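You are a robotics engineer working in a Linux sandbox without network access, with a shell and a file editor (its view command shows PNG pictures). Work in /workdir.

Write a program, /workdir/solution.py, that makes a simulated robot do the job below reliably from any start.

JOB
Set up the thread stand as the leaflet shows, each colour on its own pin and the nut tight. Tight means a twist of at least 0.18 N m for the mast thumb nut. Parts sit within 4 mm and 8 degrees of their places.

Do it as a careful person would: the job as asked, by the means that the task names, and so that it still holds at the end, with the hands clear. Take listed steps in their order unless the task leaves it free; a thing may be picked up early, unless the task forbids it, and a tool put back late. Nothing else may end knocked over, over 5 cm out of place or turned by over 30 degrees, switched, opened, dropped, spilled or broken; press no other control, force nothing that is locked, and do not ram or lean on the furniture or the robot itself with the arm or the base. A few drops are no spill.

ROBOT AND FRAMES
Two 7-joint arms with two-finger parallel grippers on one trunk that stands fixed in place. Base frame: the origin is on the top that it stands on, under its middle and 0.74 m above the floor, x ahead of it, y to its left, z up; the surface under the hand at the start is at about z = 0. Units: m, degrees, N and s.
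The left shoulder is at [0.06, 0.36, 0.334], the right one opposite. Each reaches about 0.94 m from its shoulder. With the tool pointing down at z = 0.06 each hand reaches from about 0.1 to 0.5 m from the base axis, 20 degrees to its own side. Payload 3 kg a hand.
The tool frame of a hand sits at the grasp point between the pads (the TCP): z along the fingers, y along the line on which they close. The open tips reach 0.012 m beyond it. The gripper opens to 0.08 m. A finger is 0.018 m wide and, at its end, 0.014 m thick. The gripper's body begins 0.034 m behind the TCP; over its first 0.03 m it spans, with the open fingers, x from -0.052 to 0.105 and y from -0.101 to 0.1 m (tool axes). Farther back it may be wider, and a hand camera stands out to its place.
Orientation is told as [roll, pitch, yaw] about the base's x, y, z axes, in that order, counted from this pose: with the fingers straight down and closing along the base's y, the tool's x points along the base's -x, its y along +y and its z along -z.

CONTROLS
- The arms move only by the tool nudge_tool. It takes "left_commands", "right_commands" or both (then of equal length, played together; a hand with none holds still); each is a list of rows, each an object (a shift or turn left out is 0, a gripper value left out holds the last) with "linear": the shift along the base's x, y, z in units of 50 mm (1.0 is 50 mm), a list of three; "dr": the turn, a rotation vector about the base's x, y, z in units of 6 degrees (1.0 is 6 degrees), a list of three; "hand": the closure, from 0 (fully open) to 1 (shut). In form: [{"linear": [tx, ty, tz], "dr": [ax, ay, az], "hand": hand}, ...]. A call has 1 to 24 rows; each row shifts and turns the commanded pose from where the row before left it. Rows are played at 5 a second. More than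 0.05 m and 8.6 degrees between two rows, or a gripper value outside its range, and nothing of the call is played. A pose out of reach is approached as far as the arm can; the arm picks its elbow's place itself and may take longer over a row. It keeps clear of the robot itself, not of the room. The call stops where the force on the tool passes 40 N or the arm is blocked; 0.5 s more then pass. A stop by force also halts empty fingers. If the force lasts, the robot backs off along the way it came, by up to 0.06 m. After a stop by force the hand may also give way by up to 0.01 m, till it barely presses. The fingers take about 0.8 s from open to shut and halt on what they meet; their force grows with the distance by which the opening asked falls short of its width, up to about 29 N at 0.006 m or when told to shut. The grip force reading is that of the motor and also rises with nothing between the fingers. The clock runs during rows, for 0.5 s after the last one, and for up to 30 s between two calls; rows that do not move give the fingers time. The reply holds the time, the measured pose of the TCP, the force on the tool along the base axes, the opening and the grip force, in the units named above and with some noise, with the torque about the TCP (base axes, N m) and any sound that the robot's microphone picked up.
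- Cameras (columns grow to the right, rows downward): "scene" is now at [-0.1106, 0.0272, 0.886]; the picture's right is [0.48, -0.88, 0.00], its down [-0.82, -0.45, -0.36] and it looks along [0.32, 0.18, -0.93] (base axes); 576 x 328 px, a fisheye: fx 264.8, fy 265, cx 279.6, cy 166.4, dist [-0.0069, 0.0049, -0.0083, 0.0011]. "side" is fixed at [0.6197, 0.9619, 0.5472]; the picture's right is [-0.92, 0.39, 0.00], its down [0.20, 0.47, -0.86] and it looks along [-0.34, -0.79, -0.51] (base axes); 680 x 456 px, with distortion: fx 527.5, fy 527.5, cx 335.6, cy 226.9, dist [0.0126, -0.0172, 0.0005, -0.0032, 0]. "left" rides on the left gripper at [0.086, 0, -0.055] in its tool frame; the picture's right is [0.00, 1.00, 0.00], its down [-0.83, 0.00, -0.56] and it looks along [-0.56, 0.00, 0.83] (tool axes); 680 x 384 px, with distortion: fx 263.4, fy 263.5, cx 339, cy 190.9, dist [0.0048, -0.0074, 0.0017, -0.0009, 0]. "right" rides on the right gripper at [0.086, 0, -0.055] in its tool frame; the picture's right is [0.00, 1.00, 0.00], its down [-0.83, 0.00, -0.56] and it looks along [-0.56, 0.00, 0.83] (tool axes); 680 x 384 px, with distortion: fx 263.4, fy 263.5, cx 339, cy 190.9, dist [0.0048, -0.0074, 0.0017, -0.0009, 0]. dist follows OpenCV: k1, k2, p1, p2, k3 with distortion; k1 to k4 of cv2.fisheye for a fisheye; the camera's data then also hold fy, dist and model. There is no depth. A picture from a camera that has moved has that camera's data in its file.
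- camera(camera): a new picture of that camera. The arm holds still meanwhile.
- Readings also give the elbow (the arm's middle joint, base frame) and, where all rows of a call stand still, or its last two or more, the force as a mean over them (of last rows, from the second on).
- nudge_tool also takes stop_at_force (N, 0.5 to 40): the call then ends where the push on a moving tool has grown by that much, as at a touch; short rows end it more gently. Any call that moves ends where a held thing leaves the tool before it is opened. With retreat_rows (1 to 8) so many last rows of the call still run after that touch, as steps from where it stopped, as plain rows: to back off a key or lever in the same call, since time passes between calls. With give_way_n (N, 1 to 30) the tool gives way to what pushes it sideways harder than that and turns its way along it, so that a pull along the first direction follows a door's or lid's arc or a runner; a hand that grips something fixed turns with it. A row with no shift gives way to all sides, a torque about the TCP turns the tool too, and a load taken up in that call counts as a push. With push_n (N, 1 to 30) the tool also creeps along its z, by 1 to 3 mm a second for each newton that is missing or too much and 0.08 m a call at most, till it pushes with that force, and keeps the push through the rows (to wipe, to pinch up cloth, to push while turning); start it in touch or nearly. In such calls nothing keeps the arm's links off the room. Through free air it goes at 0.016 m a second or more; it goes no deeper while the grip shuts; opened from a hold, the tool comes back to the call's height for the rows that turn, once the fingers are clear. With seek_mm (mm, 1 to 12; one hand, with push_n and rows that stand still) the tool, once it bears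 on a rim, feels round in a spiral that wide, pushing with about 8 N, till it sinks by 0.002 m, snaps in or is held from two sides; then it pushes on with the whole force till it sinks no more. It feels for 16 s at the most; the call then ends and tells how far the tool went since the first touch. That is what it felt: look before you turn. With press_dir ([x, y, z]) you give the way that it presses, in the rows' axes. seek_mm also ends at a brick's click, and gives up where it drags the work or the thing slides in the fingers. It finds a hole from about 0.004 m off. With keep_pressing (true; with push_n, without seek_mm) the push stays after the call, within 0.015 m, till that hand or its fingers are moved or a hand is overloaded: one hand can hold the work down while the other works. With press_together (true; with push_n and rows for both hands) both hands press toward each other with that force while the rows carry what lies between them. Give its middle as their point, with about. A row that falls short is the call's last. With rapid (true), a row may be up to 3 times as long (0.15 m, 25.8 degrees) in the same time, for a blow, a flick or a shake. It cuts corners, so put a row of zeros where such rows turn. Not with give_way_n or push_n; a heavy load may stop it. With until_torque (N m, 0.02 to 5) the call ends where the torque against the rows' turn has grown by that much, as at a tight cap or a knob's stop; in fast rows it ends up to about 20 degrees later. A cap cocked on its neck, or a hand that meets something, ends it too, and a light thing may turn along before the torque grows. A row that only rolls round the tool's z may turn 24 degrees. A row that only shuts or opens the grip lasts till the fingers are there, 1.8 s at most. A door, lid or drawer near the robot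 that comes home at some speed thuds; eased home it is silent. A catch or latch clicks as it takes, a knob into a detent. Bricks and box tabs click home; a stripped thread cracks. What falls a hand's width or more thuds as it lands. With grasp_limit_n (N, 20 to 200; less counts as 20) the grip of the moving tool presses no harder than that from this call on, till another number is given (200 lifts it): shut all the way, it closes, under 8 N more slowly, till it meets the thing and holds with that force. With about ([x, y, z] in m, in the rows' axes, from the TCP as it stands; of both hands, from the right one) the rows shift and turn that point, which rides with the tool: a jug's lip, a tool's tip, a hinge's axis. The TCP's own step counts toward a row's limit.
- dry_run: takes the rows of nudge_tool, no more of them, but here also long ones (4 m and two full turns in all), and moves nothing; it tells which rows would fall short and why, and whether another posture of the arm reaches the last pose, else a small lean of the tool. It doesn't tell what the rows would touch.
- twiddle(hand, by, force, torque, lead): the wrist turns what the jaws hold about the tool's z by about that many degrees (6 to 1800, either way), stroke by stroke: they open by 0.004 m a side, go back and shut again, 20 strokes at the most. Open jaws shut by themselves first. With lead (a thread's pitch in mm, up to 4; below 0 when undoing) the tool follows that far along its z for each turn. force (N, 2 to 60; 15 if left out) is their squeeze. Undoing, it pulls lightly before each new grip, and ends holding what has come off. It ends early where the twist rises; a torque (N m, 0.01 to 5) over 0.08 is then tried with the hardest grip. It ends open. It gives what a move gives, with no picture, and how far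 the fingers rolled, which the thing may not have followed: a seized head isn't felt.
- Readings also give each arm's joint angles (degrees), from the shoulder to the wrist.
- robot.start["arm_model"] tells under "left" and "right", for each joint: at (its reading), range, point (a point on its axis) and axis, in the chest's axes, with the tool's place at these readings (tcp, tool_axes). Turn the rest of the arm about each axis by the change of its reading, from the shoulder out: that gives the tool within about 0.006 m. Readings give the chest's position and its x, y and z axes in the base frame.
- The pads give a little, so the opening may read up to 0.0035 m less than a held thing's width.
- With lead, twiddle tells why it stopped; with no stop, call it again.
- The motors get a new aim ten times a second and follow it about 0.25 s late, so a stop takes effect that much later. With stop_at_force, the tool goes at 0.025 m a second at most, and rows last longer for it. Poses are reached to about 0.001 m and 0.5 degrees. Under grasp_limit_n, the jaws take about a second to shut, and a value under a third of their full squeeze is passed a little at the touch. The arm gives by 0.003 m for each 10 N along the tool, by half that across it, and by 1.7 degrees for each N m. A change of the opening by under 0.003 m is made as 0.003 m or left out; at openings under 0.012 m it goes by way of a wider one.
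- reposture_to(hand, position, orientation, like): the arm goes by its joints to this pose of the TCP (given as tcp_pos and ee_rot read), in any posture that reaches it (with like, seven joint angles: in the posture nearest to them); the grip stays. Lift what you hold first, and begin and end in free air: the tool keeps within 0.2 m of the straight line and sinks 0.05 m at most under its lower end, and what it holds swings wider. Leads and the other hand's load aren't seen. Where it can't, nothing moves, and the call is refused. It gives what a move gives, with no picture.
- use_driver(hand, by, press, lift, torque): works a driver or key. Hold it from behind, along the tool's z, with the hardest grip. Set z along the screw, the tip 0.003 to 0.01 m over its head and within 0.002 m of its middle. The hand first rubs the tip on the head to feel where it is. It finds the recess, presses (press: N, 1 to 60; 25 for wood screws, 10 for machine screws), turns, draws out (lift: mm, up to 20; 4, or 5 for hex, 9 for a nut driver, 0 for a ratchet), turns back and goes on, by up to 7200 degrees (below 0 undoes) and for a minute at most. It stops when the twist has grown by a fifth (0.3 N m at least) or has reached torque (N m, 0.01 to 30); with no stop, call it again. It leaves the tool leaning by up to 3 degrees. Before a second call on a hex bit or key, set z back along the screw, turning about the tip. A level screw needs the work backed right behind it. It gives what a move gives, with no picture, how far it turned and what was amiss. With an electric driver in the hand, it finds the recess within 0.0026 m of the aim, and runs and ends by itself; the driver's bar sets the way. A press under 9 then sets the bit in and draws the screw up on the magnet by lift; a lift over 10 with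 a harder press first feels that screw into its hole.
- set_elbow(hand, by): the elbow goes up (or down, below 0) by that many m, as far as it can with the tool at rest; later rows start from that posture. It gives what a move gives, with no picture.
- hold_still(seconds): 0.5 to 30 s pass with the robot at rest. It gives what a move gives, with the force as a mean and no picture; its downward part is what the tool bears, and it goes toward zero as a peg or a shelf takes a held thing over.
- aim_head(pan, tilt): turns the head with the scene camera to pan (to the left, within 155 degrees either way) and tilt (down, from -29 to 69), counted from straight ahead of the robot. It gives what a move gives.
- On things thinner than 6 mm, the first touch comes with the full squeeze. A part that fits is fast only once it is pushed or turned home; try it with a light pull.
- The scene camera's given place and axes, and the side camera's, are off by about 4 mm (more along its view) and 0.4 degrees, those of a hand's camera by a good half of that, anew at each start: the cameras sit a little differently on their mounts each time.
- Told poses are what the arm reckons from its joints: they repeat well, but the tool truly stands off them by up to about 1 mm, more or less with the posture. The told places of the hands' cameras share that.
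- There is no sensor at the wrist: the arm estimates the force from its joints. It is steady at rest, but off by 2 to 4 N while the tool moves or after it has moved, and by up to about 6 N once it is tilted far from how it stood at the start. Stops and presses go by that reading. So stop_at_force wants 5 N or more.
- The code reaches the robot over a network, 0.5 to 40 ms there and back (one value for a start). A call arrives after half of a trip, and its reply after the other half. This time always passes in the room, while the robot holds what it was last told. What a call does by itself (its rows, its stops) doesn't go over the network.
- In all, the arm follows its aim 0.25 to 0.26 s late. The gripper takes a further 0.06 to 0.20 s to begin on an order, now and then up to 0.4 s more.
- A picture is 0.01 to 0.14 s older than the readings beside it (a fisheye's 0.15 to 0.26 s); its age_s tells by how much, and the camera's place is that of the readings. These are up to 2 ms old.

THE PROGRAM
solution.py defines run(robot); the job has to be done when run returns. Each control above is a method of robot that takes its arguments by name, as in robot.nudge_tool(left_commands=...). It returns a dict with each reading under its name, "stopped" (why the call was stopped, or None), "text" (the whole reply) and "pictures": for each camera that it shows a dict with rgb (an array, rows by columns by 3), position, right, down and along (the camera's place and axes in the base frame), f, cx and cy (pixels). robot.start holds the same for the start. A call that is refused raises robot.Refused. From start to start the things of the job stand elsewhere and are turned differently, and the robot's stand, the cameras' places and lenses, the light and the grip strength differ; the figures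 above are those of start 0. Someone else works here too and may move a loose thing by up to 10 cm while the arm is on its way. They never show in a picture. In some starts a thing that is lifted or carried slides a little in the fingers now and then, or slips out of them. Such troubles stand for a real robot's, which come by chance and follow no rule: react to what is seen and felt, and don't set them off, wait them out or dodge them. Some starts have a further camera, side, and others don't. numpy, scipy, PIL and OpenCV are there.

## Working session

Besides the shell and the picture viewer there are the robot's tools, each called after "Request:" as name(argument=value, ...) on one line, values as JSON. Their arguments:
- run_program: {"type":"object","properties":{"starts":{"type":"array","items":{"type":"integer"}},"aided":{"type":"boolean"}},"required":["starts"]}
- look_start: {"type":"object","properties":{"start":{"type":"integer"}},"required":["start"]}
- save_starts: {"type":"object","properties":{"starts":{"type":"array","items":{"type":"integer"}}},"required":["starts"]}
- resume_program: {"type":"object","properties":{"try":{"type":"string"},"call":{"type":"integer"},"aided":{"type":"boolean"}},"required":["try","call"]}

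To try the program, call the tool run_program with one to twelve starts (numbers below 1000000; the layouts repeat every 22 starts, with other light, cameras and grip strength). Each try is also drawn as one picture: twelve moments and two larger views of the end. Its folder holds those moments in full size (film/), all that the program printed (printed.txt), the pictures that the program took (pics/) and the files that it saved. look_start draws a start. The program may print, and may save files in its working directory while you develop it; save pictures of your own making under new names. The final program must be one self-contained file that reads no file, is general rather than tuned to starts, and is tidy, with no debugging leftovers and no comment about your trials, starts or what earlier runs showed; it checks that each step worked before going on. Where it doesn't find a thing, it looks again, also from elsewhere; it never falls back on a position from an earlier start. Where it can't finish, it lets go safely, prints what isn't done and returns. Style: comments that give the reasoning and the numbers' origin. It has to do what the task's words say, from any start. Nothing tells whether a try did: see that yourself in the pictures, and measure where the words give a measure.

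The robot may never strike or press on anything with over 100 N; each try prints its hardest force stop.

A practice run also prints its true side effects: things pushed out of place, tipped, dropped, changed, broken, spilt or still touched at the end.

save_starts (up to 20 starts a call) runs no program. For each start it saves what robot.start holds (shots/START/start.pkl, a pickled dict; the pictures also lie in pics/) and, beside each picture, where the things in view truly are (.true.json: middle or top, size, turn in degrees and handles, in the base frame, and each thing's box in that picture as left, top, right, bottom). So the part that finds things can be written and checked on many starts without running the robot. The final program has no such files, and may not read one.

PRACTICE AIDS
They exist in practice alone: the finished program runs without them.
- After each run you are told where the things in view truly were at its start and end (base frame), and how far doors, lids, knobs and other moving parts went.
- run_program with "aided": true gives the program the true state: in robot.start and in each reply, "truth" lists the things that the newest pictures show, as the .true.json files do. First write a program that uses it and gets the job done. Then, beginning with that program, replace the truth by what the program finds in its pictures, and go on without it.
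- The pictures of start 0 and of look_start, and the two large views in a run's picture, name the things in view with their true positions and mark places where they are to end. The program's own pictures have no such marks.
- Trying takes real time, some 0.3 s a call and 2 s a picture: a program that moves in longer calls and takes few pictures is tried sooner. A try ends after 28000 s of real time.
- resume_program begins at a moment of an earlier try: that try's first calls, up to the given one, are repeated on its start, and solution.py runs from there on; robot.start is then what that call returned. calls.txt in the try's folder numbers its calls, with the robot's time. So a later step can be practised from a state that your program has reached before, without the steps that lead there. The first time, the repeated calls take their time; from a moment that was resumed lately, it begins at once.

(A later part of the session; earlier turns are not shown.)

```bash
cd /workdir/dev; cat src/9a_watch.py; cat /tmp/a256.py; cat /tmp/a261.py
```

```text
# ------------------------------------------------------------- keeping watch

# In the order in which they are searched for: what is tall hides what is low.
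COUNTS = {BASE: 1, MAST: 1, CONE: 4, HOLDER: 4, ARM: 2, PAD: 4, NUT: 1, SPACER: 1}
GONE, DOUBTFUL = 0.3, 0.4  # a part that the picture supports less than this is not, or may not be, where it was
STRIPS = {'right': (-0.42, -0.22, -0.02), 'left': (0.08, 0.3, 0.52)}  # y of the overview's pictures
# The threads, on a cone's shoulder: brightness against the table, and blue against green.
THREADS = {'black cone': (0.19, 1.05), 'green cone': (0.29, 0.61), 'khaki cone': (0.66, 0.71), 'white cone': (0.9, 1.0)}
SHOULDER = Shape.circle(18.5, 101.6, count=24)[0]
# How far a part may be from where it is thought to be: in the jaws (tool's axes), the mast in its
# socket, and a part on its pin.
IN_HAND = [1.5 * MM, MM, 1.5 * MM, 0.5 * DEG, 2 * DEG, DEG]
IN_SOCKET = [1.5 * MM, 1.5 * MM, 0.7 * MM, 0.5 * DEG, 0.5 * DEG, 2 * DEG]
ON_PIN = [1.5 * MM, 1.5 * MM, 4 * MM, DEG, DEG, 4 * DEG]
# Where fits begin (mm): for a load, along the tool's x and z; for the mast's top, along its x and y.
SLIDES = [(0, 0), (0, 4), (4, 0), (-4, 0), (0, -4), (0, 8), (0, 14), (0, 20), (0, 27), (0, 34)]
SWAYS = [(0, 0), (2.5, 0), (-2.5, 0), (0, 2.5), (0, -2.5)]


def around(point, reach):
    return point[0] - reach, point[0] + reach, point[1] - reach, point[1] + reach


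def thread_misfit(cone, name):
    level, blue = np.median(cone.tints, axis=0) if cone.tints else THREADS[name]
    return (np.log(level / THREADS[name][0]) / 0.3) ** 2 + ((blue - THREADS[name][1]) / 0.08) ** 2


class Watch(Rig):
    """Finds the parts, and keeps track of them."""

    def __init__(self, robot):
        super().__init__(robot)
        self.steps = leaflet()
        self.seats = [seat for step in self.steps for seat in step]
        self.overviews = 0
        self.astray = False  # the stand has been missed at its place

    def known(self, shape):
        return [part for part in self.world.parts if part.shape is shape]

    def loose(self, shape):
        return [part for part in self.known(shape) if all(seat.part is not part for seat in self.seats)]

    def carrier(self, seat):
        return self.known(seat.carrier)[0]

    def place_of(self, seat):
        return self.carrier(seat).pose @ seat.local

    def in_view(self, part):
        """What may hide a part; a load is among each picture's own screens."""
        return [other for other in self.world.parts + self.world.screens if other is not part and other is not self.load]

    def relocate(self, part, frame):
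        """All that is on the stand moves with the base, and what is on the mast with that."""
        change = frame @ inverse(part.pose)
        for seat in self.seats:
            if seat.part and part.shape in (BASE, seat.carrier):
                seat.part.pose = change @ seat.part.pose
        part.pose = frame

    def views_from(self, stations):
        """A picture from each list of alternative tool poses, as far as the arm gets there."""
        views = []
        for tools in stations:
            try:
                self.go_to_any(tools)
                views.append(self.look())
            except Mishap as mishap:
                print(f'A picture is left out: {mishap}')
        return views

    def overview(self, hand, pitch):
        """Pictures of this hand's half of the table, from other places each time."""
        dx, dy = -0.05 * np.sin(2.4 * self.overviews), 0.06 * np.sin(1.3 * self.overviews)
        x = 0.5 - 0.18 * pitch / 20 + dx
        self.use(hand)
        self.set_gap(0.08)
        strips = sorted(STRIPS[hand], key=lambda y: abs(y - self.tool[1, 3]))
        return self.views_from([[viewpoint((x + ahead, share * y + dy, 0), 0.41 - pitch * MM + higher, pitch=pitch)
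                                 for share in (1, 0.85) for ahead in (0, 0.05) for higher in (0, 0.03)]
                                for y in strips])

    def overviews_by_both(self):
        """Steeply down, which shows the flat parts best; aslant, for the tall ones; and back toward the robot."""
        pitches = (20, 0, 40)
        rows = [{pitch: self.overview(hand, pitch) for pitch in sorted(pitches)} for hand in (self.hand, other_hand(self.hand))]
        self.overviews += 1
        return [view for pitch in pitches for row in rows for view in row[pitch]]

    def views_round(self, point, away):
        """Two pictures of a spot, with the hand turned far apart; or, near the robot, from over either side."""
        return self.views_from([[viewpoint(point, away + more, side * yaw) for more in (0, 0.05, 0.1) for yaw in (60, 80, 40, 20)]
                                + [viewpoint(point + [0.03, side * aside, 0], 0.35, pitch=34) for aside in (0.12, 0.06)]
                                for side in (1, -1)])

    def find(self, shape, views, area=TABLE, leaning=False):
        """Add those parts of a shape that are missing, as far as the pictures show them."""
        count, others, found = COUNTS[shape] - len(self.known(shape)), self.in_view(None), []
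        if shape in (CONE, ARM):  # these are laid out on the left: those pictures first, to save time
            views = sorted(views, key=lambda view: view.camera is not self.cameras['left'])
        # A leaning part is sought only near where one was lost. In a single picture, too much passes for one.
        for tilts in filter(None, [(0,), FALLEN.get(shape), leaning and LEANING.get(shape)][:len(views)]):
            doubt = shape is NUT and tilts is FALLEN[NUT]  # from afar, a nut on its side passes for a standing one
            if count and (doubt or sum(part.score > SURE for part in found) < count):
                found = distinct(found + search(shape, count, views, others, self.world, area, tilts))[:count]
        if found and shape in self.world.lost:
            found[0].tints = self.world.lost.pop(shape).tints
        for part in found:  # seen from afar, a part may seem to be sunk into the table
            sunk = min(0, room_left(carry(part.pose[None], part.shape.bulk), self.world.floors)[0])
            part.pose = shifted(part.pose, -UP * sunk)
        self.world.parts += found
        for view in views if shape is CONE else []:
            self.note_threads(view)

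    def note_threads(self, view):
        for cone in self.loose(CONE):
            spots = carry(cone.pose, SHOULDER)
            spots = spots[view.sees(spots, solids_of(self.world.parts))]
            if len(spots) > 8 and tilt(cone.pose) < 20 * DEG:
                rgb = np.median(view.colours(spots), axis=0) + 1
                cone.tints.append((rgb.mean() / view.light, rgb[2] / rgb[1]))

    def calibrate(self, away, views):
        """Fit each camera's offset on its mount, together with the base, which it sees from two more
        sides for this. Those pictures are added to the views."""
        base = self.known(BASE)[0]
        for hand in (self.hand, other_hand(self.hand)):
            self.use(hand)
            for view in self.views_round(base.middle, away):
                self.watch(view)
                views.append(view)
            own = [view for view in views if view.camera is self.cameras[hand]]
            fit(base, own, self.in_view(base), LEVEL, (8, 6, 4, 3, 2, 2),
                prior=at_height(levelled(base.pose), 0), camera=self.cameras[hand])

    def find_mast(self, views):
        """Its rest stands at the back, well to the right of the base. Straight edges of other things
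        may pass for it, so it has to be borne out from two more sides."""
        area, refuted = (0.3, TABLE[1], TABLE[2], self.known(BASE)[0].pose[1, 3] - 0.12), []
        for _ in range(3):
            for mast in search(MAST, 1, views, self.world.parts + refuted, self.world, area):
                self.use('right')
                near, rest = self.views_round(mast.middle, 0.28), Part(RACK, mast.pose)
                if near and settle(mast, near, self.world.parts + [rest], self.world)[0] > FOUND:
                    self.world.parts.append(mast)
                    self.world.furnish(mast)
                    return
                refuted.append(mast)

    def survey(self):
        """Find the base and calibrate on it; find the mast, which tells where the furniture is;
        calibrate from nearer by; and find the rest."""
        for self.hand in HANDS:  # a hand may start close to the wall or low over the mast
            self.feel_to(pose([min(self.tool[0, 3], 0.5), self.tool[1, 3], 0.29], self.tool[:3, :3]))
        self.use(other_hand(self.hand))
        while not self.known(MAST):
            if self.overviews == 3:
                raise Unfinished('the base or the mast was not found')
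            views = self.overviews_by_both()
            of_base = views.copy()
            self.find(BASE, views)
            if self.known(BASE):
                self.calibrate(0.38, of_base)  # from there, the hand is over all that might be in the way
                self.find_mast(sorted(views, key=lambda view: view.tool[2, 2]))  # the slanting views first
        self.calibrate(0.25, of_base)
        for _ in range(2):
            for shape in COUNTS:
                self.find(shape, views)
            if len(self.world.parts) == sum(COUNTS.values()) or self.overviews > 1:
                break
            views = self.overviews_by_both()

    def hunt(self, shape, wanted):
        """Look for a part where it was lost; and all over the table, if fewer are at hand than are wanted."""
        if shape in self.world.lost:
            spot = self.world.lost[shape].middle * [1, 1, 0]
            spot[0] = np.clip(spot[0], 0.2, 0.5)
            self.use('left' if spot[1] > 0 else 'right')
            self.set_gap(0.08)
            above = [viewpoint(spot + [ahead, 0, 0], away, pitch=34) for away in (0.33, 0.38) for ahead in (0, 0.05)]
            self.find(shape, self.views_from([above]) + self.views_round(spot, 0.3), around(spot, 0.2), leaning=True)
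            top = self.world.levels(spot, 0.05).max()
            if shape in self.world.lost and top > LOOSE_TOP:  # those pictures miss what lies up on the guide arms
                self.find(shape, self.views_round(spot + UP * top, 0.22), around(spot, 0.13), leaning=True)
        up_to_wall = TABLE[0], self.world.rest.pose[0, 3] + WALL, *TABLE[2:]  # it may have rolled
        for _ in range(2):
            if len(self.loose(shape)) < wanted:
                self.find(shape, self.overviews_by_both(), up_to_wall)
        if len(self.loose(shape)) < wanted:
            raise Unfinished(f'a {shape.name} was not found')

    def hunt_stand(self):
        """Look all over the table for the base, which takes along all that is on it."""
        base, self.astray = self.known(BASE)[0], False
        others = [part for shape in COUNTS for part in self.loose(shape) if part is not base]
        for again in search(BASE, 1, self.overviews_by_both(), others, self.world):
            self.relocate(base, again.pose)

    def watch(self, view):
        """Follow those loose things in the picture that someone has moved."""
        for part in [part for shape in COUNTS for part in self.loose(shape) if part is not self.load]:
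            if distance(part.pose, view.pose) > 0.42:
                continue
            others = self.in_view(part)
            score, shown = best_fit(Part(part.shape, part.pose), [view], others, [(part.pose, LEVEL, 0)], (5, 3, 2), 1.3)
            if shown > 0.5 and score < DOUBTFUL:
                for again in search(part.shape, 1, [view], others, self.world, around(part.middle, 0.13)):
                    if again.score > score + 0.25:
                        self.relocate(part, again.pose)
        self.note_threads(view)

    def sighting(self, part, views, starts, spread, needed=True):
        """Where close pictures show a part of the stand; None if they show too little of it."""
        probe, trials = Part(part.shape, None), [(start, spread, 0) for start in starts]
        score, shown = best_fit(probe, views, self.in_view(part), trials, (8, 5, 3, 2, 2), 1.5, enough=0.75)
        self.astray = needed and score < GONE and shown > 0.3 * len(views)
        if self.astray:
            raise Mishap(f'the {part.shape.name} is not where it was')
        return probe.pose if score > GONE and shown > 0.25 else None

    def track(self, seat, views):
        """Fit the base to close pictures; and for a seat on the mast, which has play in its socket,
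        also the mast. Once a guide arm hides it, that arm's middle tells where its top is."""
        base = self.known(BASE)[0]
        frame = self.sighting(base, views, [levelled(base.pose)], LEVEL, needed=seat.carrier is BASE)
        if frame is not None:
            self.relocate(base, frame)
        if seat.carrier is MAST:
            socket, *arms = [other for other in self.seats[:self.seats.index(seat)] if other.shape in (MAST, ARM)]
            upright = self.place_of(socket)
            mark, start = (arms[-1].part, upright @ arms[-1].local) if arms else (socket.part, upright)
            sways = [pose(np.array([x, y, 0]) * MM, about_z(yaw * DEG)) for yaw in (0, 2.5, -2.5) for x, y in SWAYS]
            frame = self.sighting(mark, views, [start @ sway for sway in sways], IN_SOCKET)
            if frame is not None:
                self.relocate(socket.part, shifted(upright, (frame - start)[:3, 3]) if arms else frame)

    def look_at_load(self):
        """A picture, from which the load's place in the jaws is measured: it may have slid."""
        view, tool = self.look(), self.tool
        # The foam pads squash; the fingers' own pads give 1.4 mm on them.
        part = Part(PAD.squeezed(self.gap + 1.4 * MM, self.grasp[:3, 1]) if self.load.shape is PAD else self.load.shape, None)
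        slides = [pose(np.array([x, 0, z]) * MM, about_y(angle * DEG))
                  for angle in (0, 8, -8, 16, -16) for x, z in SLIDES]
        holds = [self.grasp, self.hold] + [self.grasp @ inverse(slide) for slide in slides[1:]]
        trials = [(tool @ inverse(hold), (tool[:3, :3], IN_HAND), 0.05 * (index == 0)) for index, hold in enumerate(holds)]
        self.load.score, _ = best_fit(part, [view], [], trials, (8, 5, 3, 2, 2), slack=1.5, enough=SURE)
        if part.score < GONE:
            raise Mishap(f'the {part.shape.name} is not seen in the jaws')
        self.load.pose, self.hold = part.pose, inverse(part.pose) @ tool
        view.screens = np.r_[view.screens, part.solids()]
        return view

    def sits(self, seat, views, least):
        """Fit the seat's part, at any height on its pin. True if it is home: within the job's 4 mm,
        or well within them by a single picture, which can't tell a shift from a change of height."""
        part, place = seat.part, self.place_of(seat)
        trials = [(shifted(place, UP * height), ON_PIN, 0.1 * (height == 0))
                  for height in np.arange(0, seat.entry, 5 * MM)]
        score, _ = best_fit(part, views, self.in_view(part), trials, (6, 4, 3, 2), 1.5, enough=SURE)
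        if score < least or distance(part.pose, place) > (4 if len(views) > 1 else 2.5) * MM:
            return False
        part.pose = place
        return True
from drop import *
R='056_start256';cam=Camera()
fs=[f.split('/')[-1][:-5] for f in sorted(glob.glob(f'/workdir/runs/{R}/pics/*_left.json'),key=lambda p:int(p.split('/')[-1].split('_')[0]))]
j,p,seat=stage(256,ARM);base=j.known(BASE)[0]
vs=[pview(R,f,cam) for f in fs[1:14]]
b=Part(BASE,base.pose);fit(b,vs,[],LEVEL,(8,6,4,3,2,2),prior=at_height(levelled(b.pose),0),camera=cam);fit(b,vs,[],LEVEL,(8,6,4,3,2,2),prior=at_height(levelled(b.pose),0),camera=cam)
j.relocate(base,b.pose);print(desc(base),cam.offset[:3]*1e3)
seat.part=p;p.pose=j.place_of(seat);j.astray=False
v=[pview(R,f'{n}_left',cam,.031) for n in (573,576,580)];ims=[]
for k in (1,3):
    j.track(seat,v[:k]);print('mast',desc(j.known(MAST)[0]),'place',j.place_of(seat)[:3,3]*1e3)
    print(j.sits(seat,v[:k],GONE),desc(p),p.score)
ims=[overlay(x,[p],crop=False) for x in v]+[overlay(pview(R,n),[],crop=False) for n in ('609_left','660_left','702_right')]
save(ims,2)
from drop import *
j,p,seat=stage(261,CONE);repark(j);w=j.world
p.pose=pose([.134,.191,.001]);tool=pview('056_start261','516_right').tool
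print(tool[:3,3]*1e3,eul(tool))
cones=[s for s in j.seats if s.shape is CONE];cones[-1].part,cones[0].part=cones[0].part,None;cones[-1].part.pose=j.place_of(cones[-1]);seat=cones[0]
take=pose([.134,.191,.093],tool[:3,:3]);hold=inverse(p.pose)@take
P_=Planner(w,'right',j.parked['left'],p);cloud=np.r_[hand_points(.048),carry(inverse(hold),CONE.bulk)]
st=P_.stances([Option(0,take,UP)],hand_points(.06),.12)
for c,_,q in st[:4]:
    print('cost',round(c,1),np.degrees(q).round())
    top=P_.arm.tools(q[None])[0];here,high=P_.way_out(q,top,cloud);print('  way out',top[2,3]*1e3,'->',high[2,3]*1e3)
    for z in np.arange(top[2,3],.42,.03):
        q=P_.arm.solve(q[None],at_height(top,z),rounds=6,to_spare=0)[0][0]
        print('    ',round(z*1e3),np.degrees(q).round(),(w.self_room('right',q[None],P_.idle)[:,0]*1e3).round(),(P_.lacking_room(q[None],cloud)[0]*1e3).round())
```

```bash
cd /workdir/dev; cat src/6_room.py; cat src/5_arm.py
```

```text
# ----------------------------------------------------------------- workplace

FAR = 3.0
TABLE_TOP = box([-FAR, -FAR, -1], [FAR, FAR, 0])
# Until the mast has been found, all of this space counts as taken: up to the mast's top on the
# table, the leaflet and the wall behind it, the shelf and lamp overhead, and the racking on the right.
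UNSEEN = np.array([box([0.2, -FAR, 0], [FAR, FAR, 0.23]), box([0, -FAR, 0], [FAR, FAR, 0.13]),
                   box([0.6, -FAR, 0], [FAR, FAR, 0.26]), box([0.7, -FAR, 0], [FAR, FAR, FAR]),
                   box([0.275, -FAR, 0.71], [FAR, FAR, FAR]), box([0.275, 0.44, 0.645], [FAR, FAR, FAR]),
                   box([0.3, -FAR, 0.672], [FAR, FAR, FAR]), box([-FAR, -FAR, 0], [0.37, -0.66, FAR])])
# The workplace's furniture, measured from the foot of the mast's rest, which is built into it.
BOARD, WALL = (-0.275, 0.033, -0.078, 0.17), 0.257
FURNITURE = np.array([
    box([-0.121, -0.30, 0], [0.18, -0.099, 0.082]),  # the bin of cloths, with its round corner
    box([-0.141, -0.30, 0], [0, -0.119, 0.082]),
    frustum(0.021, 0, 0.021, 0.082, (-0.121, -0.119)),
    box([-0.284, -0.305, 0], [-0.14, -0.147, 0.029]),  # the dish with the pressing cloth
    placed(box([-0.003, 0.08, -0.1], [0.3, 0.53, 0.325]), pose([0.06, 0, 0], about_y(30 * DEG))),  # the leaflet
    box([WALL, -FAR, 0], [FAR, FAR, FAR]),
    box([-0.13, -0.18, 0.672], [-0.04, 0.79, FAR]),  # the lamp under the shelf
    box([-0.16, -FAR, 0.71], [FAR, FAR, FAR]),  # the shelf, and the brackets at its ends
    box([-0.16, 0.90, 0.645], [FAR, 0.95, FAR]), box([-0.16, -0.65, 0.645], [FAR, -0.60, FAR])])
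LIGHT = slice(0, 4)  # of these, the bin and the dish stand loose
# The cloths heap over the rims of bin and dish. They are soft, but they blind a camera.
CLOTHS = np.array([box([-0.13, -0.29, 0], [0.17, -0.11, 0.16]), box([-0.275, -0.29, 0], [-0.15, -0.122, 0.05])])

# Anything loose may have been moved since it was last seen, so the hands cross above all of it.
LOOSE_TOP = BOARD_TOP + CONE.height
LOOSE = box([-FAR, -FAR, -1], [FAR, FAR, LOOSE_TOP])
SNUG, ROOMY = 2.5 * MM, 20 * MM  # the least room for the hand: going straight up or down, and across
# About how near the controller lets the balls come: to their own arm's trunk, to the other arm's
# trunk, to the rest of that arm, and to the robot's body.
MARGINS = (32 * MM, 10 * MM, 35 * MM, 28 * MM)
WRIST_BERTH = 0.25  # and it keeps a wrist's centre this far from the other shoulder's


def room_left(points, solids, radii=0.0, most=0.05):
    """For each set of points (n, m, 3), its distance from the solids, up to the most that matters."""
    result = np.full(len(points), most)
    for index, cloud in enumerate(points):
        middle = (cloud.min(axis=0) + cloud.max(axis=0)) / 2
        size = np.sqrt(((cloud - middle) ** 2).sum(axis=1).max()) + np.max(radii) + most
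        near = solids[plane_distances(middle[None], solids)[0].max(axis=1) < size]
        if len(near):
            planes = near.swapaxes(0, 1).reshape(-1, 4).astype(np.float32)
            gaps = (planes[:, :3] @ cloud.T.astype(np.float32) + planes[:, 3:]).reshape(SIDES + 2, len(near), -1)
            result[index] = min(most, (gaps.max(axis=0).min(axis=0) - radii).min())
    return result


def ball_gaps(balls, radii, others, other_radii):
    apart = np.linalg.norm(balls[:, :, None] - others[:, None], axis=-1)
    return (apart - radii[:, None] - other_radii).min(axis=(1, 2))


class World:
    """What stands where, and what room that leaves the arms."""

    def __init__(self, start):
        chest = pose(start['chest position'], np.array(start['chest axes']).T)
        self.arms = {hand: Arm(start['arm_model'][hand], chest) for hand in HANDS}
        self.parts, self.rest, self.screens, self.lost = [], None, [], {}
        self.fixtures, self.floors, self.cloths = NO_SOLIDS, TABLE_TOP[None], NO_SOLIDS
        self.margins, self.brush = np.array(MARGINS), 0.0
        # The robot's still parts: the post of its head, which leans back, and the arms' feet.
        post = pose([-0.03, 0, 0.05], about_y(-9 * DEG))
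        self.body = [frustum(0.05, 0, 0.05, 0.09, (-0.03, 0)), placed(frustum(0.025, 0, 0.025, 0.95), post),
                     box([-0.16, -0.07, 0.03], [-0.03, 0.07, 0.09]), box([-0.25, -0.08, 0.82], [-0.06, 0.08, 1])]
        for arm in self.arms.values():
            foot = pose([*arm.shoulder[:2], 0])
            self.body += [placed(frustum(0.078, 0, 0.06, 0.14), foot),
                          placed(box([-0.155, -0.095, 0], [-0.02, 0.095, 0.07]), foot)]
        self.body = np.array(self.body)

    def furnish(self, mast):
        foot = pose([*mast.pose[:2, 3], 0])
        self.rest = Part(RACK, shifted(foot, UP * BOARD_TOP))
        self.screens = [self.rest, Part(BIN, shifted(foot, [0.02, -0.2, 0]))]
        racking = box([-FAR, -FAR, 0], [foot[0, 3] - 0.12, min(-0.66, foot[1, 3] - 0.30), FAR])
        self.fixtures = np.r_[placed(FURNITURE, foot), self.rest.solids(), [racking]]
        board = box([BOARD[0], BOARD[2], -1], [BOARD[1], BOARD[3], BOARD_TOP])
        self.floors, self.cloths = np.array([TABLE_TOP, placed(board, foot)]), placed(CLOTHS, foot)

    def forget(self, part):
        self.parts.remove(part)
        self.lost[part.shape] = part

    def obstacles(self, without=None):
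        solids = np.r_[self.fixtures if self.rest else UNSEEN, solids_of([part for part in self.parts if part is not without])]
        mast = self.lost.get(MAST)
        if mast and mast.pose[2, 3] < 0.06 and tilt(mast.pose) < 20 * DEG:  # it may still stand thereabouts
            solids = np.r_[solids, [frustum(0.1, 0, 0.1, mast.pose[2, 3] + MAST.height, mast.pose[:2, 3])]]
        solids[LIGHT, :, 3] += self.brush * (abs(solids[LIGHT, :, 2]) < 0.5)
        return solids

    def levels(self, point, reach=0.015):
        """The heights on which a loose part may rest, within reach of a point."""
        spots = np.r_[Shape.corners(reach, reach, 4 * MM, point[:2]), [[*point[:2], 4 * MM]]]
        plate = solids_of([part for part in self.parts if part.shape is BASE])
        on_plate, on_board, levels = inside(spots, plate), inside(spots, self.floors[1:]), set()
        if on_plate.any():
            tops = [part.pose[2, 3] + part.shape.height for part in self.parts
                    if part.shape is not MAST and part.pose[2, 3] > 0.012 and inside(at_height(part.pose, 4 * MM)[None, :3, 3], plate)]
            levels |= {PLATE_TOP * MM} | {np.mean([top for top in tops if abs(top - other) < 5 * MM]) - SAG for other in tops}
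        if on_board.any():
            levels.add(BOARD_TOP)
        if not (on_plate | on_board).all():  # the left board isn't mapped; it begins beyond the base
            levels |= {0} if self.rest and point[1] < self.rest.pose[1, 3] + 0.36 else {0, BOARD_TOP, SLAT_TOP}
        return np.array(sorted(levels)) + SAG

    def self_room(self, hand, postures, idle):
        """The room to spare to each part of the robot; idle is the other arm's posture."""
        balls, others = self.arms[hand].balls(postures), self.arms[other_hand(hand)].balls(idle[None])
        off_shoulder = np.linalg.norm(balls[:, WRIST_CENTRE] - self.arms[other_hand(hand)].shoulder, axis=1) - WRIST_BERTH
        return np.array([ball_gaps(balls[:, WRIST], RADII[WRIST], balls[:, TRUNK], RADII[TRUNK]),
                         np.minimum(ball_gaps(balls[:, MOVING], RADII[MOVING], others[:, TRUNK], RADII[TRUNK]), off_shoulder),
                         ball_gaps(balls[:, MOVING], RADII[MOVING], others[:, TRUNK.stop:], RADII[TRUNK.stop:]),
                         room_left(balls[:, LINKS.start:], self.body, RADII[LINKS.start:], 0.08)]) - self.margins[:, None]

    def shun(self, hand, postures, idle):
        """The controller has kept the arm from these postures: widen the margin that is tightest there."""
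        rooms = self.self_room(hand, postures, idle).min(axis=1)
        if rooms.min() < 0.03:
            self.margins[rooms.argmin()] += max(0, rooms.min()) + 3 * MM


def other_hand(hand):
    return HANDS[hand == 'left']


# --------------------------------------------------------------------- paths

STEP = 0.03  # a row's length in free air, for 0.15 m/s
# The most that each joint turns in one move by the joints: over so little, the robot goes straight.
STRIDE = np.radians([30, 30, 30, 30, 45, 45, 90])


def leg(start, end, step=STEP):
    swing = np.linalg.norm(turn_of(end[:3, :3] @ start[:3, :3].T))
    count = int(np.ceil(max(distance(start, end) / step, swing / (7.5 * DEG), 1)))
    return np.array([between(start, end, share) for share in np.arange(1, count + 1) / count])


def strides(start, end, share=1.0):
    count = int(np.ceil(abs((end - start) / STRIDE).max() / share + 1e-6))
    return np.linspace(start, end, count + 1)[1:]


def at_height(frame, z):
    return shifted(frame, UP * (z - frame[2, 3]))


# A pose that the tool might take. It comes down to it along slant, whose z is 1.
Option = namedtuple('Option', 'cost tool slant')


def station(option, cloud, level):
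    """The pose on the way to an option at which the cloud is clear of the level and of all that might be loose."""
    rise = max(level, LOOSE_TOP) + ROOMY + 2 * MM - carry(option.tool, cloud)[:, 2].min()
    return shifted(option.tool, option.slant * max(0, rise))


class Planner:
    """Plans for one hand while the other arm stands still."""

    def __init__(self, world, hand, idle, without=None):
        self.world, self.hand, self.idle = world, hand, idle
        self.arm, self.solids = world.arms[hand], world.obstacles(without)

    def room(self, postures, leeway=0.0):
        """The room to spare round the links, with some leeway toward the robot's own parts."""
        outer = room_left(self.arm.balls(postures)[:, LINKS], np.r_[self.solids, self.world.floors], RADII[LINKS])
        return np.minimum(outer - 5 * MM, self.world.self_room(self.hand, postures, self.idle).min(axis=0) + leeway)

    def stances(self, options, cloud, level, enough=40):
        """The ways to hold one of the options, coming down to it from its station.

        Each is (cost, the option's index, the posture at the station); the cheapest come first.
        """
        if not options:
            return []
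        tools = np.array([option.tool for option in options])
        tops = np.array([station(option, cloud, level) for option in options])
        postures, which = self.arm.postures_for(tools)
        costs, found = np.array([option.cost for option in options])[which] + self.arm.strain(postures), []
        for batch in np.array_split(np.argsort(costs), len(costs) // 50 + 1):
            room = np.ones(len(batch))
            for share in (0, 0.25, 0.5, 0.75, 1):
                if len(batch):
                    goals = (tools + share * (tops - tools))[which[batch]]
                    postures[batch], reached = self.arm.solve(postures[batch], goals, rounds=3 if share else 0)
                    room = np.minimum(room, self.room(postures[batch], leeway=2.5 * self.world.brush * (1 - share)))
                    batch, room = batch[reached & (room > 0)], room[reached & (room > 0)]
            found += zip(costs[batch] + 2 * ramp(room, 0.02, 0), which[batch], postures[batch])
            if len(found) >= enough:
                break
        return sorted(found, key=lambda stance: stance[0])

    def way_out(self, posture, tool, cloud):
        """The posture and pose straight above these where the hand has room to cross, or the most it can get."""
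        least = min(0.0, self.room(posture[None])[0] - 2 * MM)
        snug = min(SNUG, room_left(carry(tool[None], cloud), self.solids)[0] - MM)
        best = self.lacking_room(posture[None], cloud).sum(), posture, tool
        while best[0] < 0 and tool[2, 3] < 0.45:
            tool = shifted(tool, UP * 0.015)
            after, reached = self.arm.solve(posture[None], tool, rounds=6, to_spare=0)
            if (not reached[0] or abs(after - posture).max() > 25 * DEG or self.room(after)[0] < least
                    or room_left(carry(tool[None], cloud), self.solids)[0] < snug):
                break
            posture, room = after[0], self.lacking_room(after, cloud).sum()
            if room > best[0] + MM or room == 0:
                best = room, posture, tool
        return best[1:]

    def lacking_room(self, postures, cloud):
        """For each posture, the room that is lacking (as 0 or less) round the links, round the hand,
        and over what might be loose. The fingers have to point below the level."""
        tools = self.arm.tools(postures)
        points = carry(tools, cloud[::3])
        rooms = np.c_[self.room(postures), room_left(points, self.solids) - ROOMY, points[..., 2].min(axis=1) - LOOSE_TOP - ROOMY]
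        return np.where(tools[:, 2, 2, None] < -0.2, np.minimum(rooms, 0), -1)

    def route(self, start, goal, cloud, straight=True):
        """Postures a stride apart that lead to the goal, or None. The straight way is tried first, if
        at all, and then ways over postures that are scattered about it, ever more widely."""
        ends = np.array([start, goal])
        lacking = self.lacking_room(ends, cloud)
        spacing = 0.04 if lacking[:, 1].any() else 0.1  # of a stride: the hand can't pass through a thing unnoticed

        def free(postures):  # an end that lacks room may be left, as long as that room grows
            nearness = ramp(cdist(postures / STRIDE, ends / STRIDE), 1.5, 0)
            return (self.lacking_room(postures, cloud) >= ((lacking - 2 * MM) * nearness[..., None]).min(axis=1)).all(axis=1)

        chance = np.random.default_rng()
        for spread in (0, 0.5, 1.0, 1.5)[not straight:]:
            nodes = start + chance.random((250 if spread else 0, 1)) * (goal - start)
            nodes = np.clip(nodes + spread * STRIDE * chance.normal(size=nodes.shape), *self.arm.limits + [[0.1], [-0.1]])
            nodes = np.r_[ends, nodes[free(nodes)]] if spread else ends
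            lengths, checked = cdist(nodes / STRIDE, nodes / STRIDE) ** 1.5 + 1, set()
            for _ in range(60):
                before = dijkstra(lengths, indices=1, return_predecessors=True)[1]
                if before[0] < 0:
                    break
                hops = [(0, before[0])]
                while hops[-1][1] != 1:
                    hops.append((hops[-1][1], before[hops[-1][1]]))
                for a, b in set(hops) - checked:
                    checked.add((a, b))
                    if not free(strides(nodes[a], nodes[b], spacing)).all():
                        lengths[a, b] = lengths[b, a] = 0
                if all(lengths[hop] for hop in hops):
                    return np.concatenate([strides(nodes[a], nodes[b]) for a, b in hops])
        return None


# ---------------------------------------------------------------------- arms

# Balls that wrap the links: (joint that carries it, x, y, z from the shoulder, radius), with all
# joints at 0 and so the arm straight up. They follow the arm's published outline.
LINK_BALLS = np.array([
    (0, 0, 0, -.17, .06), (0, 0, -.02, -.09, .06), (0, 0, -.07, 0, .06), (1, 0, .07, 0, .06),
    (1, 0, 0, 0, .06), (1, 0, .025, .08, .06), (1, 0, 0, .15, .06), (2, 0, 0, .21, .058),
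    (2, .035, .015, .265, .06), (2, .0825, .055, .316, .058), (3, .0825, -.055, .316, .058),
    (3, .0825, 0, .316, .058), (3, .035, -.015, .37, .06), (3, 0, 0, .42, .058),
    (4, 0, 0, .47, .058), (4, 0, .045, .52, .052), (4, 0, .08, .58, .04), (4, 0, .085, .64, .042),
    (4, 0, .075, .70, .056), (5, 0, .01, .70, .055), (5, -.045, 0, .70, .052),
    (5, -.088, 0, .665, .05), (5, -.088, 0, .715, .05)])
# The same for the flange and, roughly, the hand: (x, y, z, radius) in the tool's frame.
HAND_BALLS = np.array([
    (0, 0, -.135, .047), (0, .06, -.125, .034), (0, -.066, -.067, .04), (0, -.022, -.067, .04),
    (0, .022, -.067, .04), (0, .066, -.067, .04), (.086, 0, -.062, .022), (.055, 0, -.08, .015),
    (-.03, 0, -.065, .028), (0, -.045, -.01, .022), (0, .045, -.01, .022)])
RADII = np.r_[LINK_BALLS[:, 4], HAND_BALLS[:, 3]]
TRUNK, MOVING, WRIST, WRIST_CENTRE = slice(0, 8), slice(2, None), slice(17, None), 19  # of these balls
LINKS = slice(7, len(LINK_BALLS) + 2)  # the hand itself is checked by the finer model below


def shell(low, high, spacing):
    """Points on a box: close together on the side of the fingers, wider apart on the others."""
    def grid(gap):
        lines = [np.linspace(a, b, int(np.ceil((b - a) / gap)) + 1) for a, b in zip(low, high)]
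        return np.stack(np.meshgrid(*lines), axis=-1).reshape(-1, 3)

    fine, coarse = grid(spacing), grid(1.5 * spacing)
    walls = (coarse[:, :2] == low[:2]).any(axis=1) | (coarse[:, :2] == high[:2]).any(axis=1)
    return np.r_[fine[fine[:, 2] == high[2]], coarse[walls & (coarse[:, 2] < high[2])]]


# The palm, its hub, the rear block, the camera's strut and the camera, as felt against a pin, plus
# 2 mm. The points are too close for a pin to pass between.
BODY = np.r_[shell((-.022, -.102, -.095), (.022, .102, -.034), .007),
             shell((-.032, -.035, -.11), (.032, .035, -.05), .009),
             shell((-.054, -.022, -.095), (-.034, .022, -.043), .009),
             shell((.034, -.012, -.095), (.074, .012, -.068), .009),
             shell((.074, -.02, -.09), (.106, .02, -.053), .009)]


def hand_points(gap):
    finger = np.array([(x, gap / 2 + share * (0.0171 - 0.26 * z), z) for x in (-.0095, 0, .0095)
                       for share in (0, 0.5, 1) for z in np.linspace(-0.034, 0.012, 7)])
    return np.r_[finger, finger * [1, -1, 1], BODY]


class Arm:
    """The kinematics of an arm. Postures are arrays (n, 7), with the same signs for both arms."""

    def __init__(self, model, chest):
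        points, axes = carry(chest, np.array(model['point'])), unit(np.array(model['axis'])) @ chest[:3, :3].T
        self.set_axes(points, axes)
        links = self.links(-np.radians([model['at']]))[0]
        axes = np.einsum('jab,jb->ja', links[:, :3, :3], axes)
        self.signs = np.where(axes[:, 2] < -0.9, -1, 1)  # one arm counts its rolling joints the other way
        self.set_axes(carry(links, points[:, None])[:, 0], axes * self.signs[:, None])
        self.limits = np.sort(np.radians(model['range']) * self.signs[:, None], axis=1).T
        tool = pose(model['tcp'], turn(turn_of(np.array(model['tool_axes']).T)))
        self.tool = links[-1] @ chest @ tool
        self.shoulder = np.r_[self.points[0, :2], self.points[1, 2]]
        self.carriers = np.r_[LINK_BALLS[:, 0], np.full(len(HAND_BALLS), 6)].astype(int)
        self.centres = np.r_[LINK_BALLS[:, 1:4] + self.shoulder, carry(self.tool, HAND_BALLS[:, :3])]

    def set_axes(self, points, axes):
        self.points, self.axes = points, axes
        self.screws = np.zeros((7, 4, 4))
        self.screws[:, :3, :3] = np.cross(np.eye(3), axes[:, None])
        self.screws[:, :3, 3] = np.cross(points, axes)

    def links(self, postures):
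        angles = postures[..., None, None]
        links = np.eye(4) + np.sin(angles) * self.screws + (1 - np.cos(angles)) * (self.screws @ self.screws)
        for joint in range(1, 7):
            links[:, joint] = links[:, joint - 1] @ links[:, joint]
        return links

    def tools(self, postures):
        return self.links(postures)[:, -1] @ self.tool

    def balls(self, postures):
        return carry(self.links(postures)[:, self.carriers], self.centres[:, None])[:, :, 0]

    def solve(self, postures, goals, rounds=2, damping=1e-5, to_spare=3 * DEG):
        """Move to the goals by the least joint motion, as the robot's own controller does.

        Returns the postures and whether each got there with an angle to spare at every joint.
        """
        for left in range(rounds, -1, -1):
            links = self.links(postures)
            tools = links[:, -1] @ self.tool
            sine = np.cross(tools[:, :3, :3], goals[..., :3, :3], axis=-2).sum(axis=2) / 2
            cosine = ((tools[:, :3, :3] * goals[..., :3, :3]).sum(axis=(1, 2)) - 1) / 2
            size = np.linalg.norm(sine, axis=1) + 1e-12
            error = np.c_[goals[..., :3, 3] - tools[:, :3, 3], sine * (np.arctan2(size, cosine) / size)[:, None]]
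            if left == 0:
                spare = np.minimum(postures - self.limits[0], self.limits[1] - postures).min(axis=1)
                return postures, (np.linalg.norm(error, axis=1) < 2 * MM) & (spare >= to_spare)
            axes = np.einsum('njab,jb->nja', links[..., :3, :3], self.axes)
            levers = tools[:, None, :3, 3] - carry(links, self.points[:, None])[:, :, 0]
            effect = np.concatenate([np.cross(axes, levers), axes], axis=2)
            step = (effect @ np.linalg.solve(effect.swapaxes(1, 2) @ effect + damping * np.eye(6), error[..., None]))[..., 0]
            step /= np.maximum(1, abs(step).max(axis=1, keepdims=True) / 0.5)
            postures = np.clip(postures + step, *self.limits)

    def postures_for(self, goals):
        """Postures that reach the goals, and the goal of each. The elbow is up or swung aside;
        for fingers that point back at the arm's own foot, the wrist may have to turn over."""
        wrists = goals[:, :3, 3] - 0.2 * goals[:, :3, 2] - self.shoulder
        bearing, far = np.arctan2(wrists[:, 1], wrists[:, 0]), np.hypot(wrists[:, 0], wrists[:, 1])
        seeds = []
        for swing, twist, bend in np.radians([(0, 0, 60), (-35, 0, 60), (35, 0, 60), (-70, 0, 60), (70, 0, 60),
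                                              (-25, -145, -20), (25, 145, -20)]):
            seed = np.tile([0, 0, 0, 0, twist, bend, 0], (len(goals), 1))
            seed[:, 0], seed[:, 1], seed[:, 2], seed[:, 3] = bearing - swing, 2 * far - 0.7, swing, 3.3 - 2.4 * far
            seed = np.clip(seed, *self.limits)
            swung = self.tools(seed)[:, :3, :3].swapaxes(1, 2) @ goals[:, :3, :3]
            roll = np.arctan2(swung[:, 1, 0] - swung[:, 0, 1], swung[:, 0, 0] + swung[:, 1, 1])
            middle = self.limits[:, 6].mean()
            seed[:, 6] = (roll - middle + np.pi) % (2 * np.pi) - np.pi + middle
            seeds.append(np.clip(seed, *self.limits))
        which = np.tile(np.arange(len(goals)), len(seeds))
        postures, reached = self.solve(np.concatenate(seeds), goals[which], rounds=16, damping=1e-3)
        return postures[reached], which[reached]

    def strain(self, postures):
        """A cost: an elbow swung aside, a joint near its end, a stretched arm."""
        spare = np.minimum(postures - self.limits[0], self.limits[1] - postures)
        return (0.5 * postures[:, 2] ** 2 + 0.3 * postures[:, 4] ** 2 + ramp(spare, 20 * DEG, 0).sum(axis=1)
                + 2 * ramp(postures[:, 3], 75 * DEG, 35 * DEG))
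```

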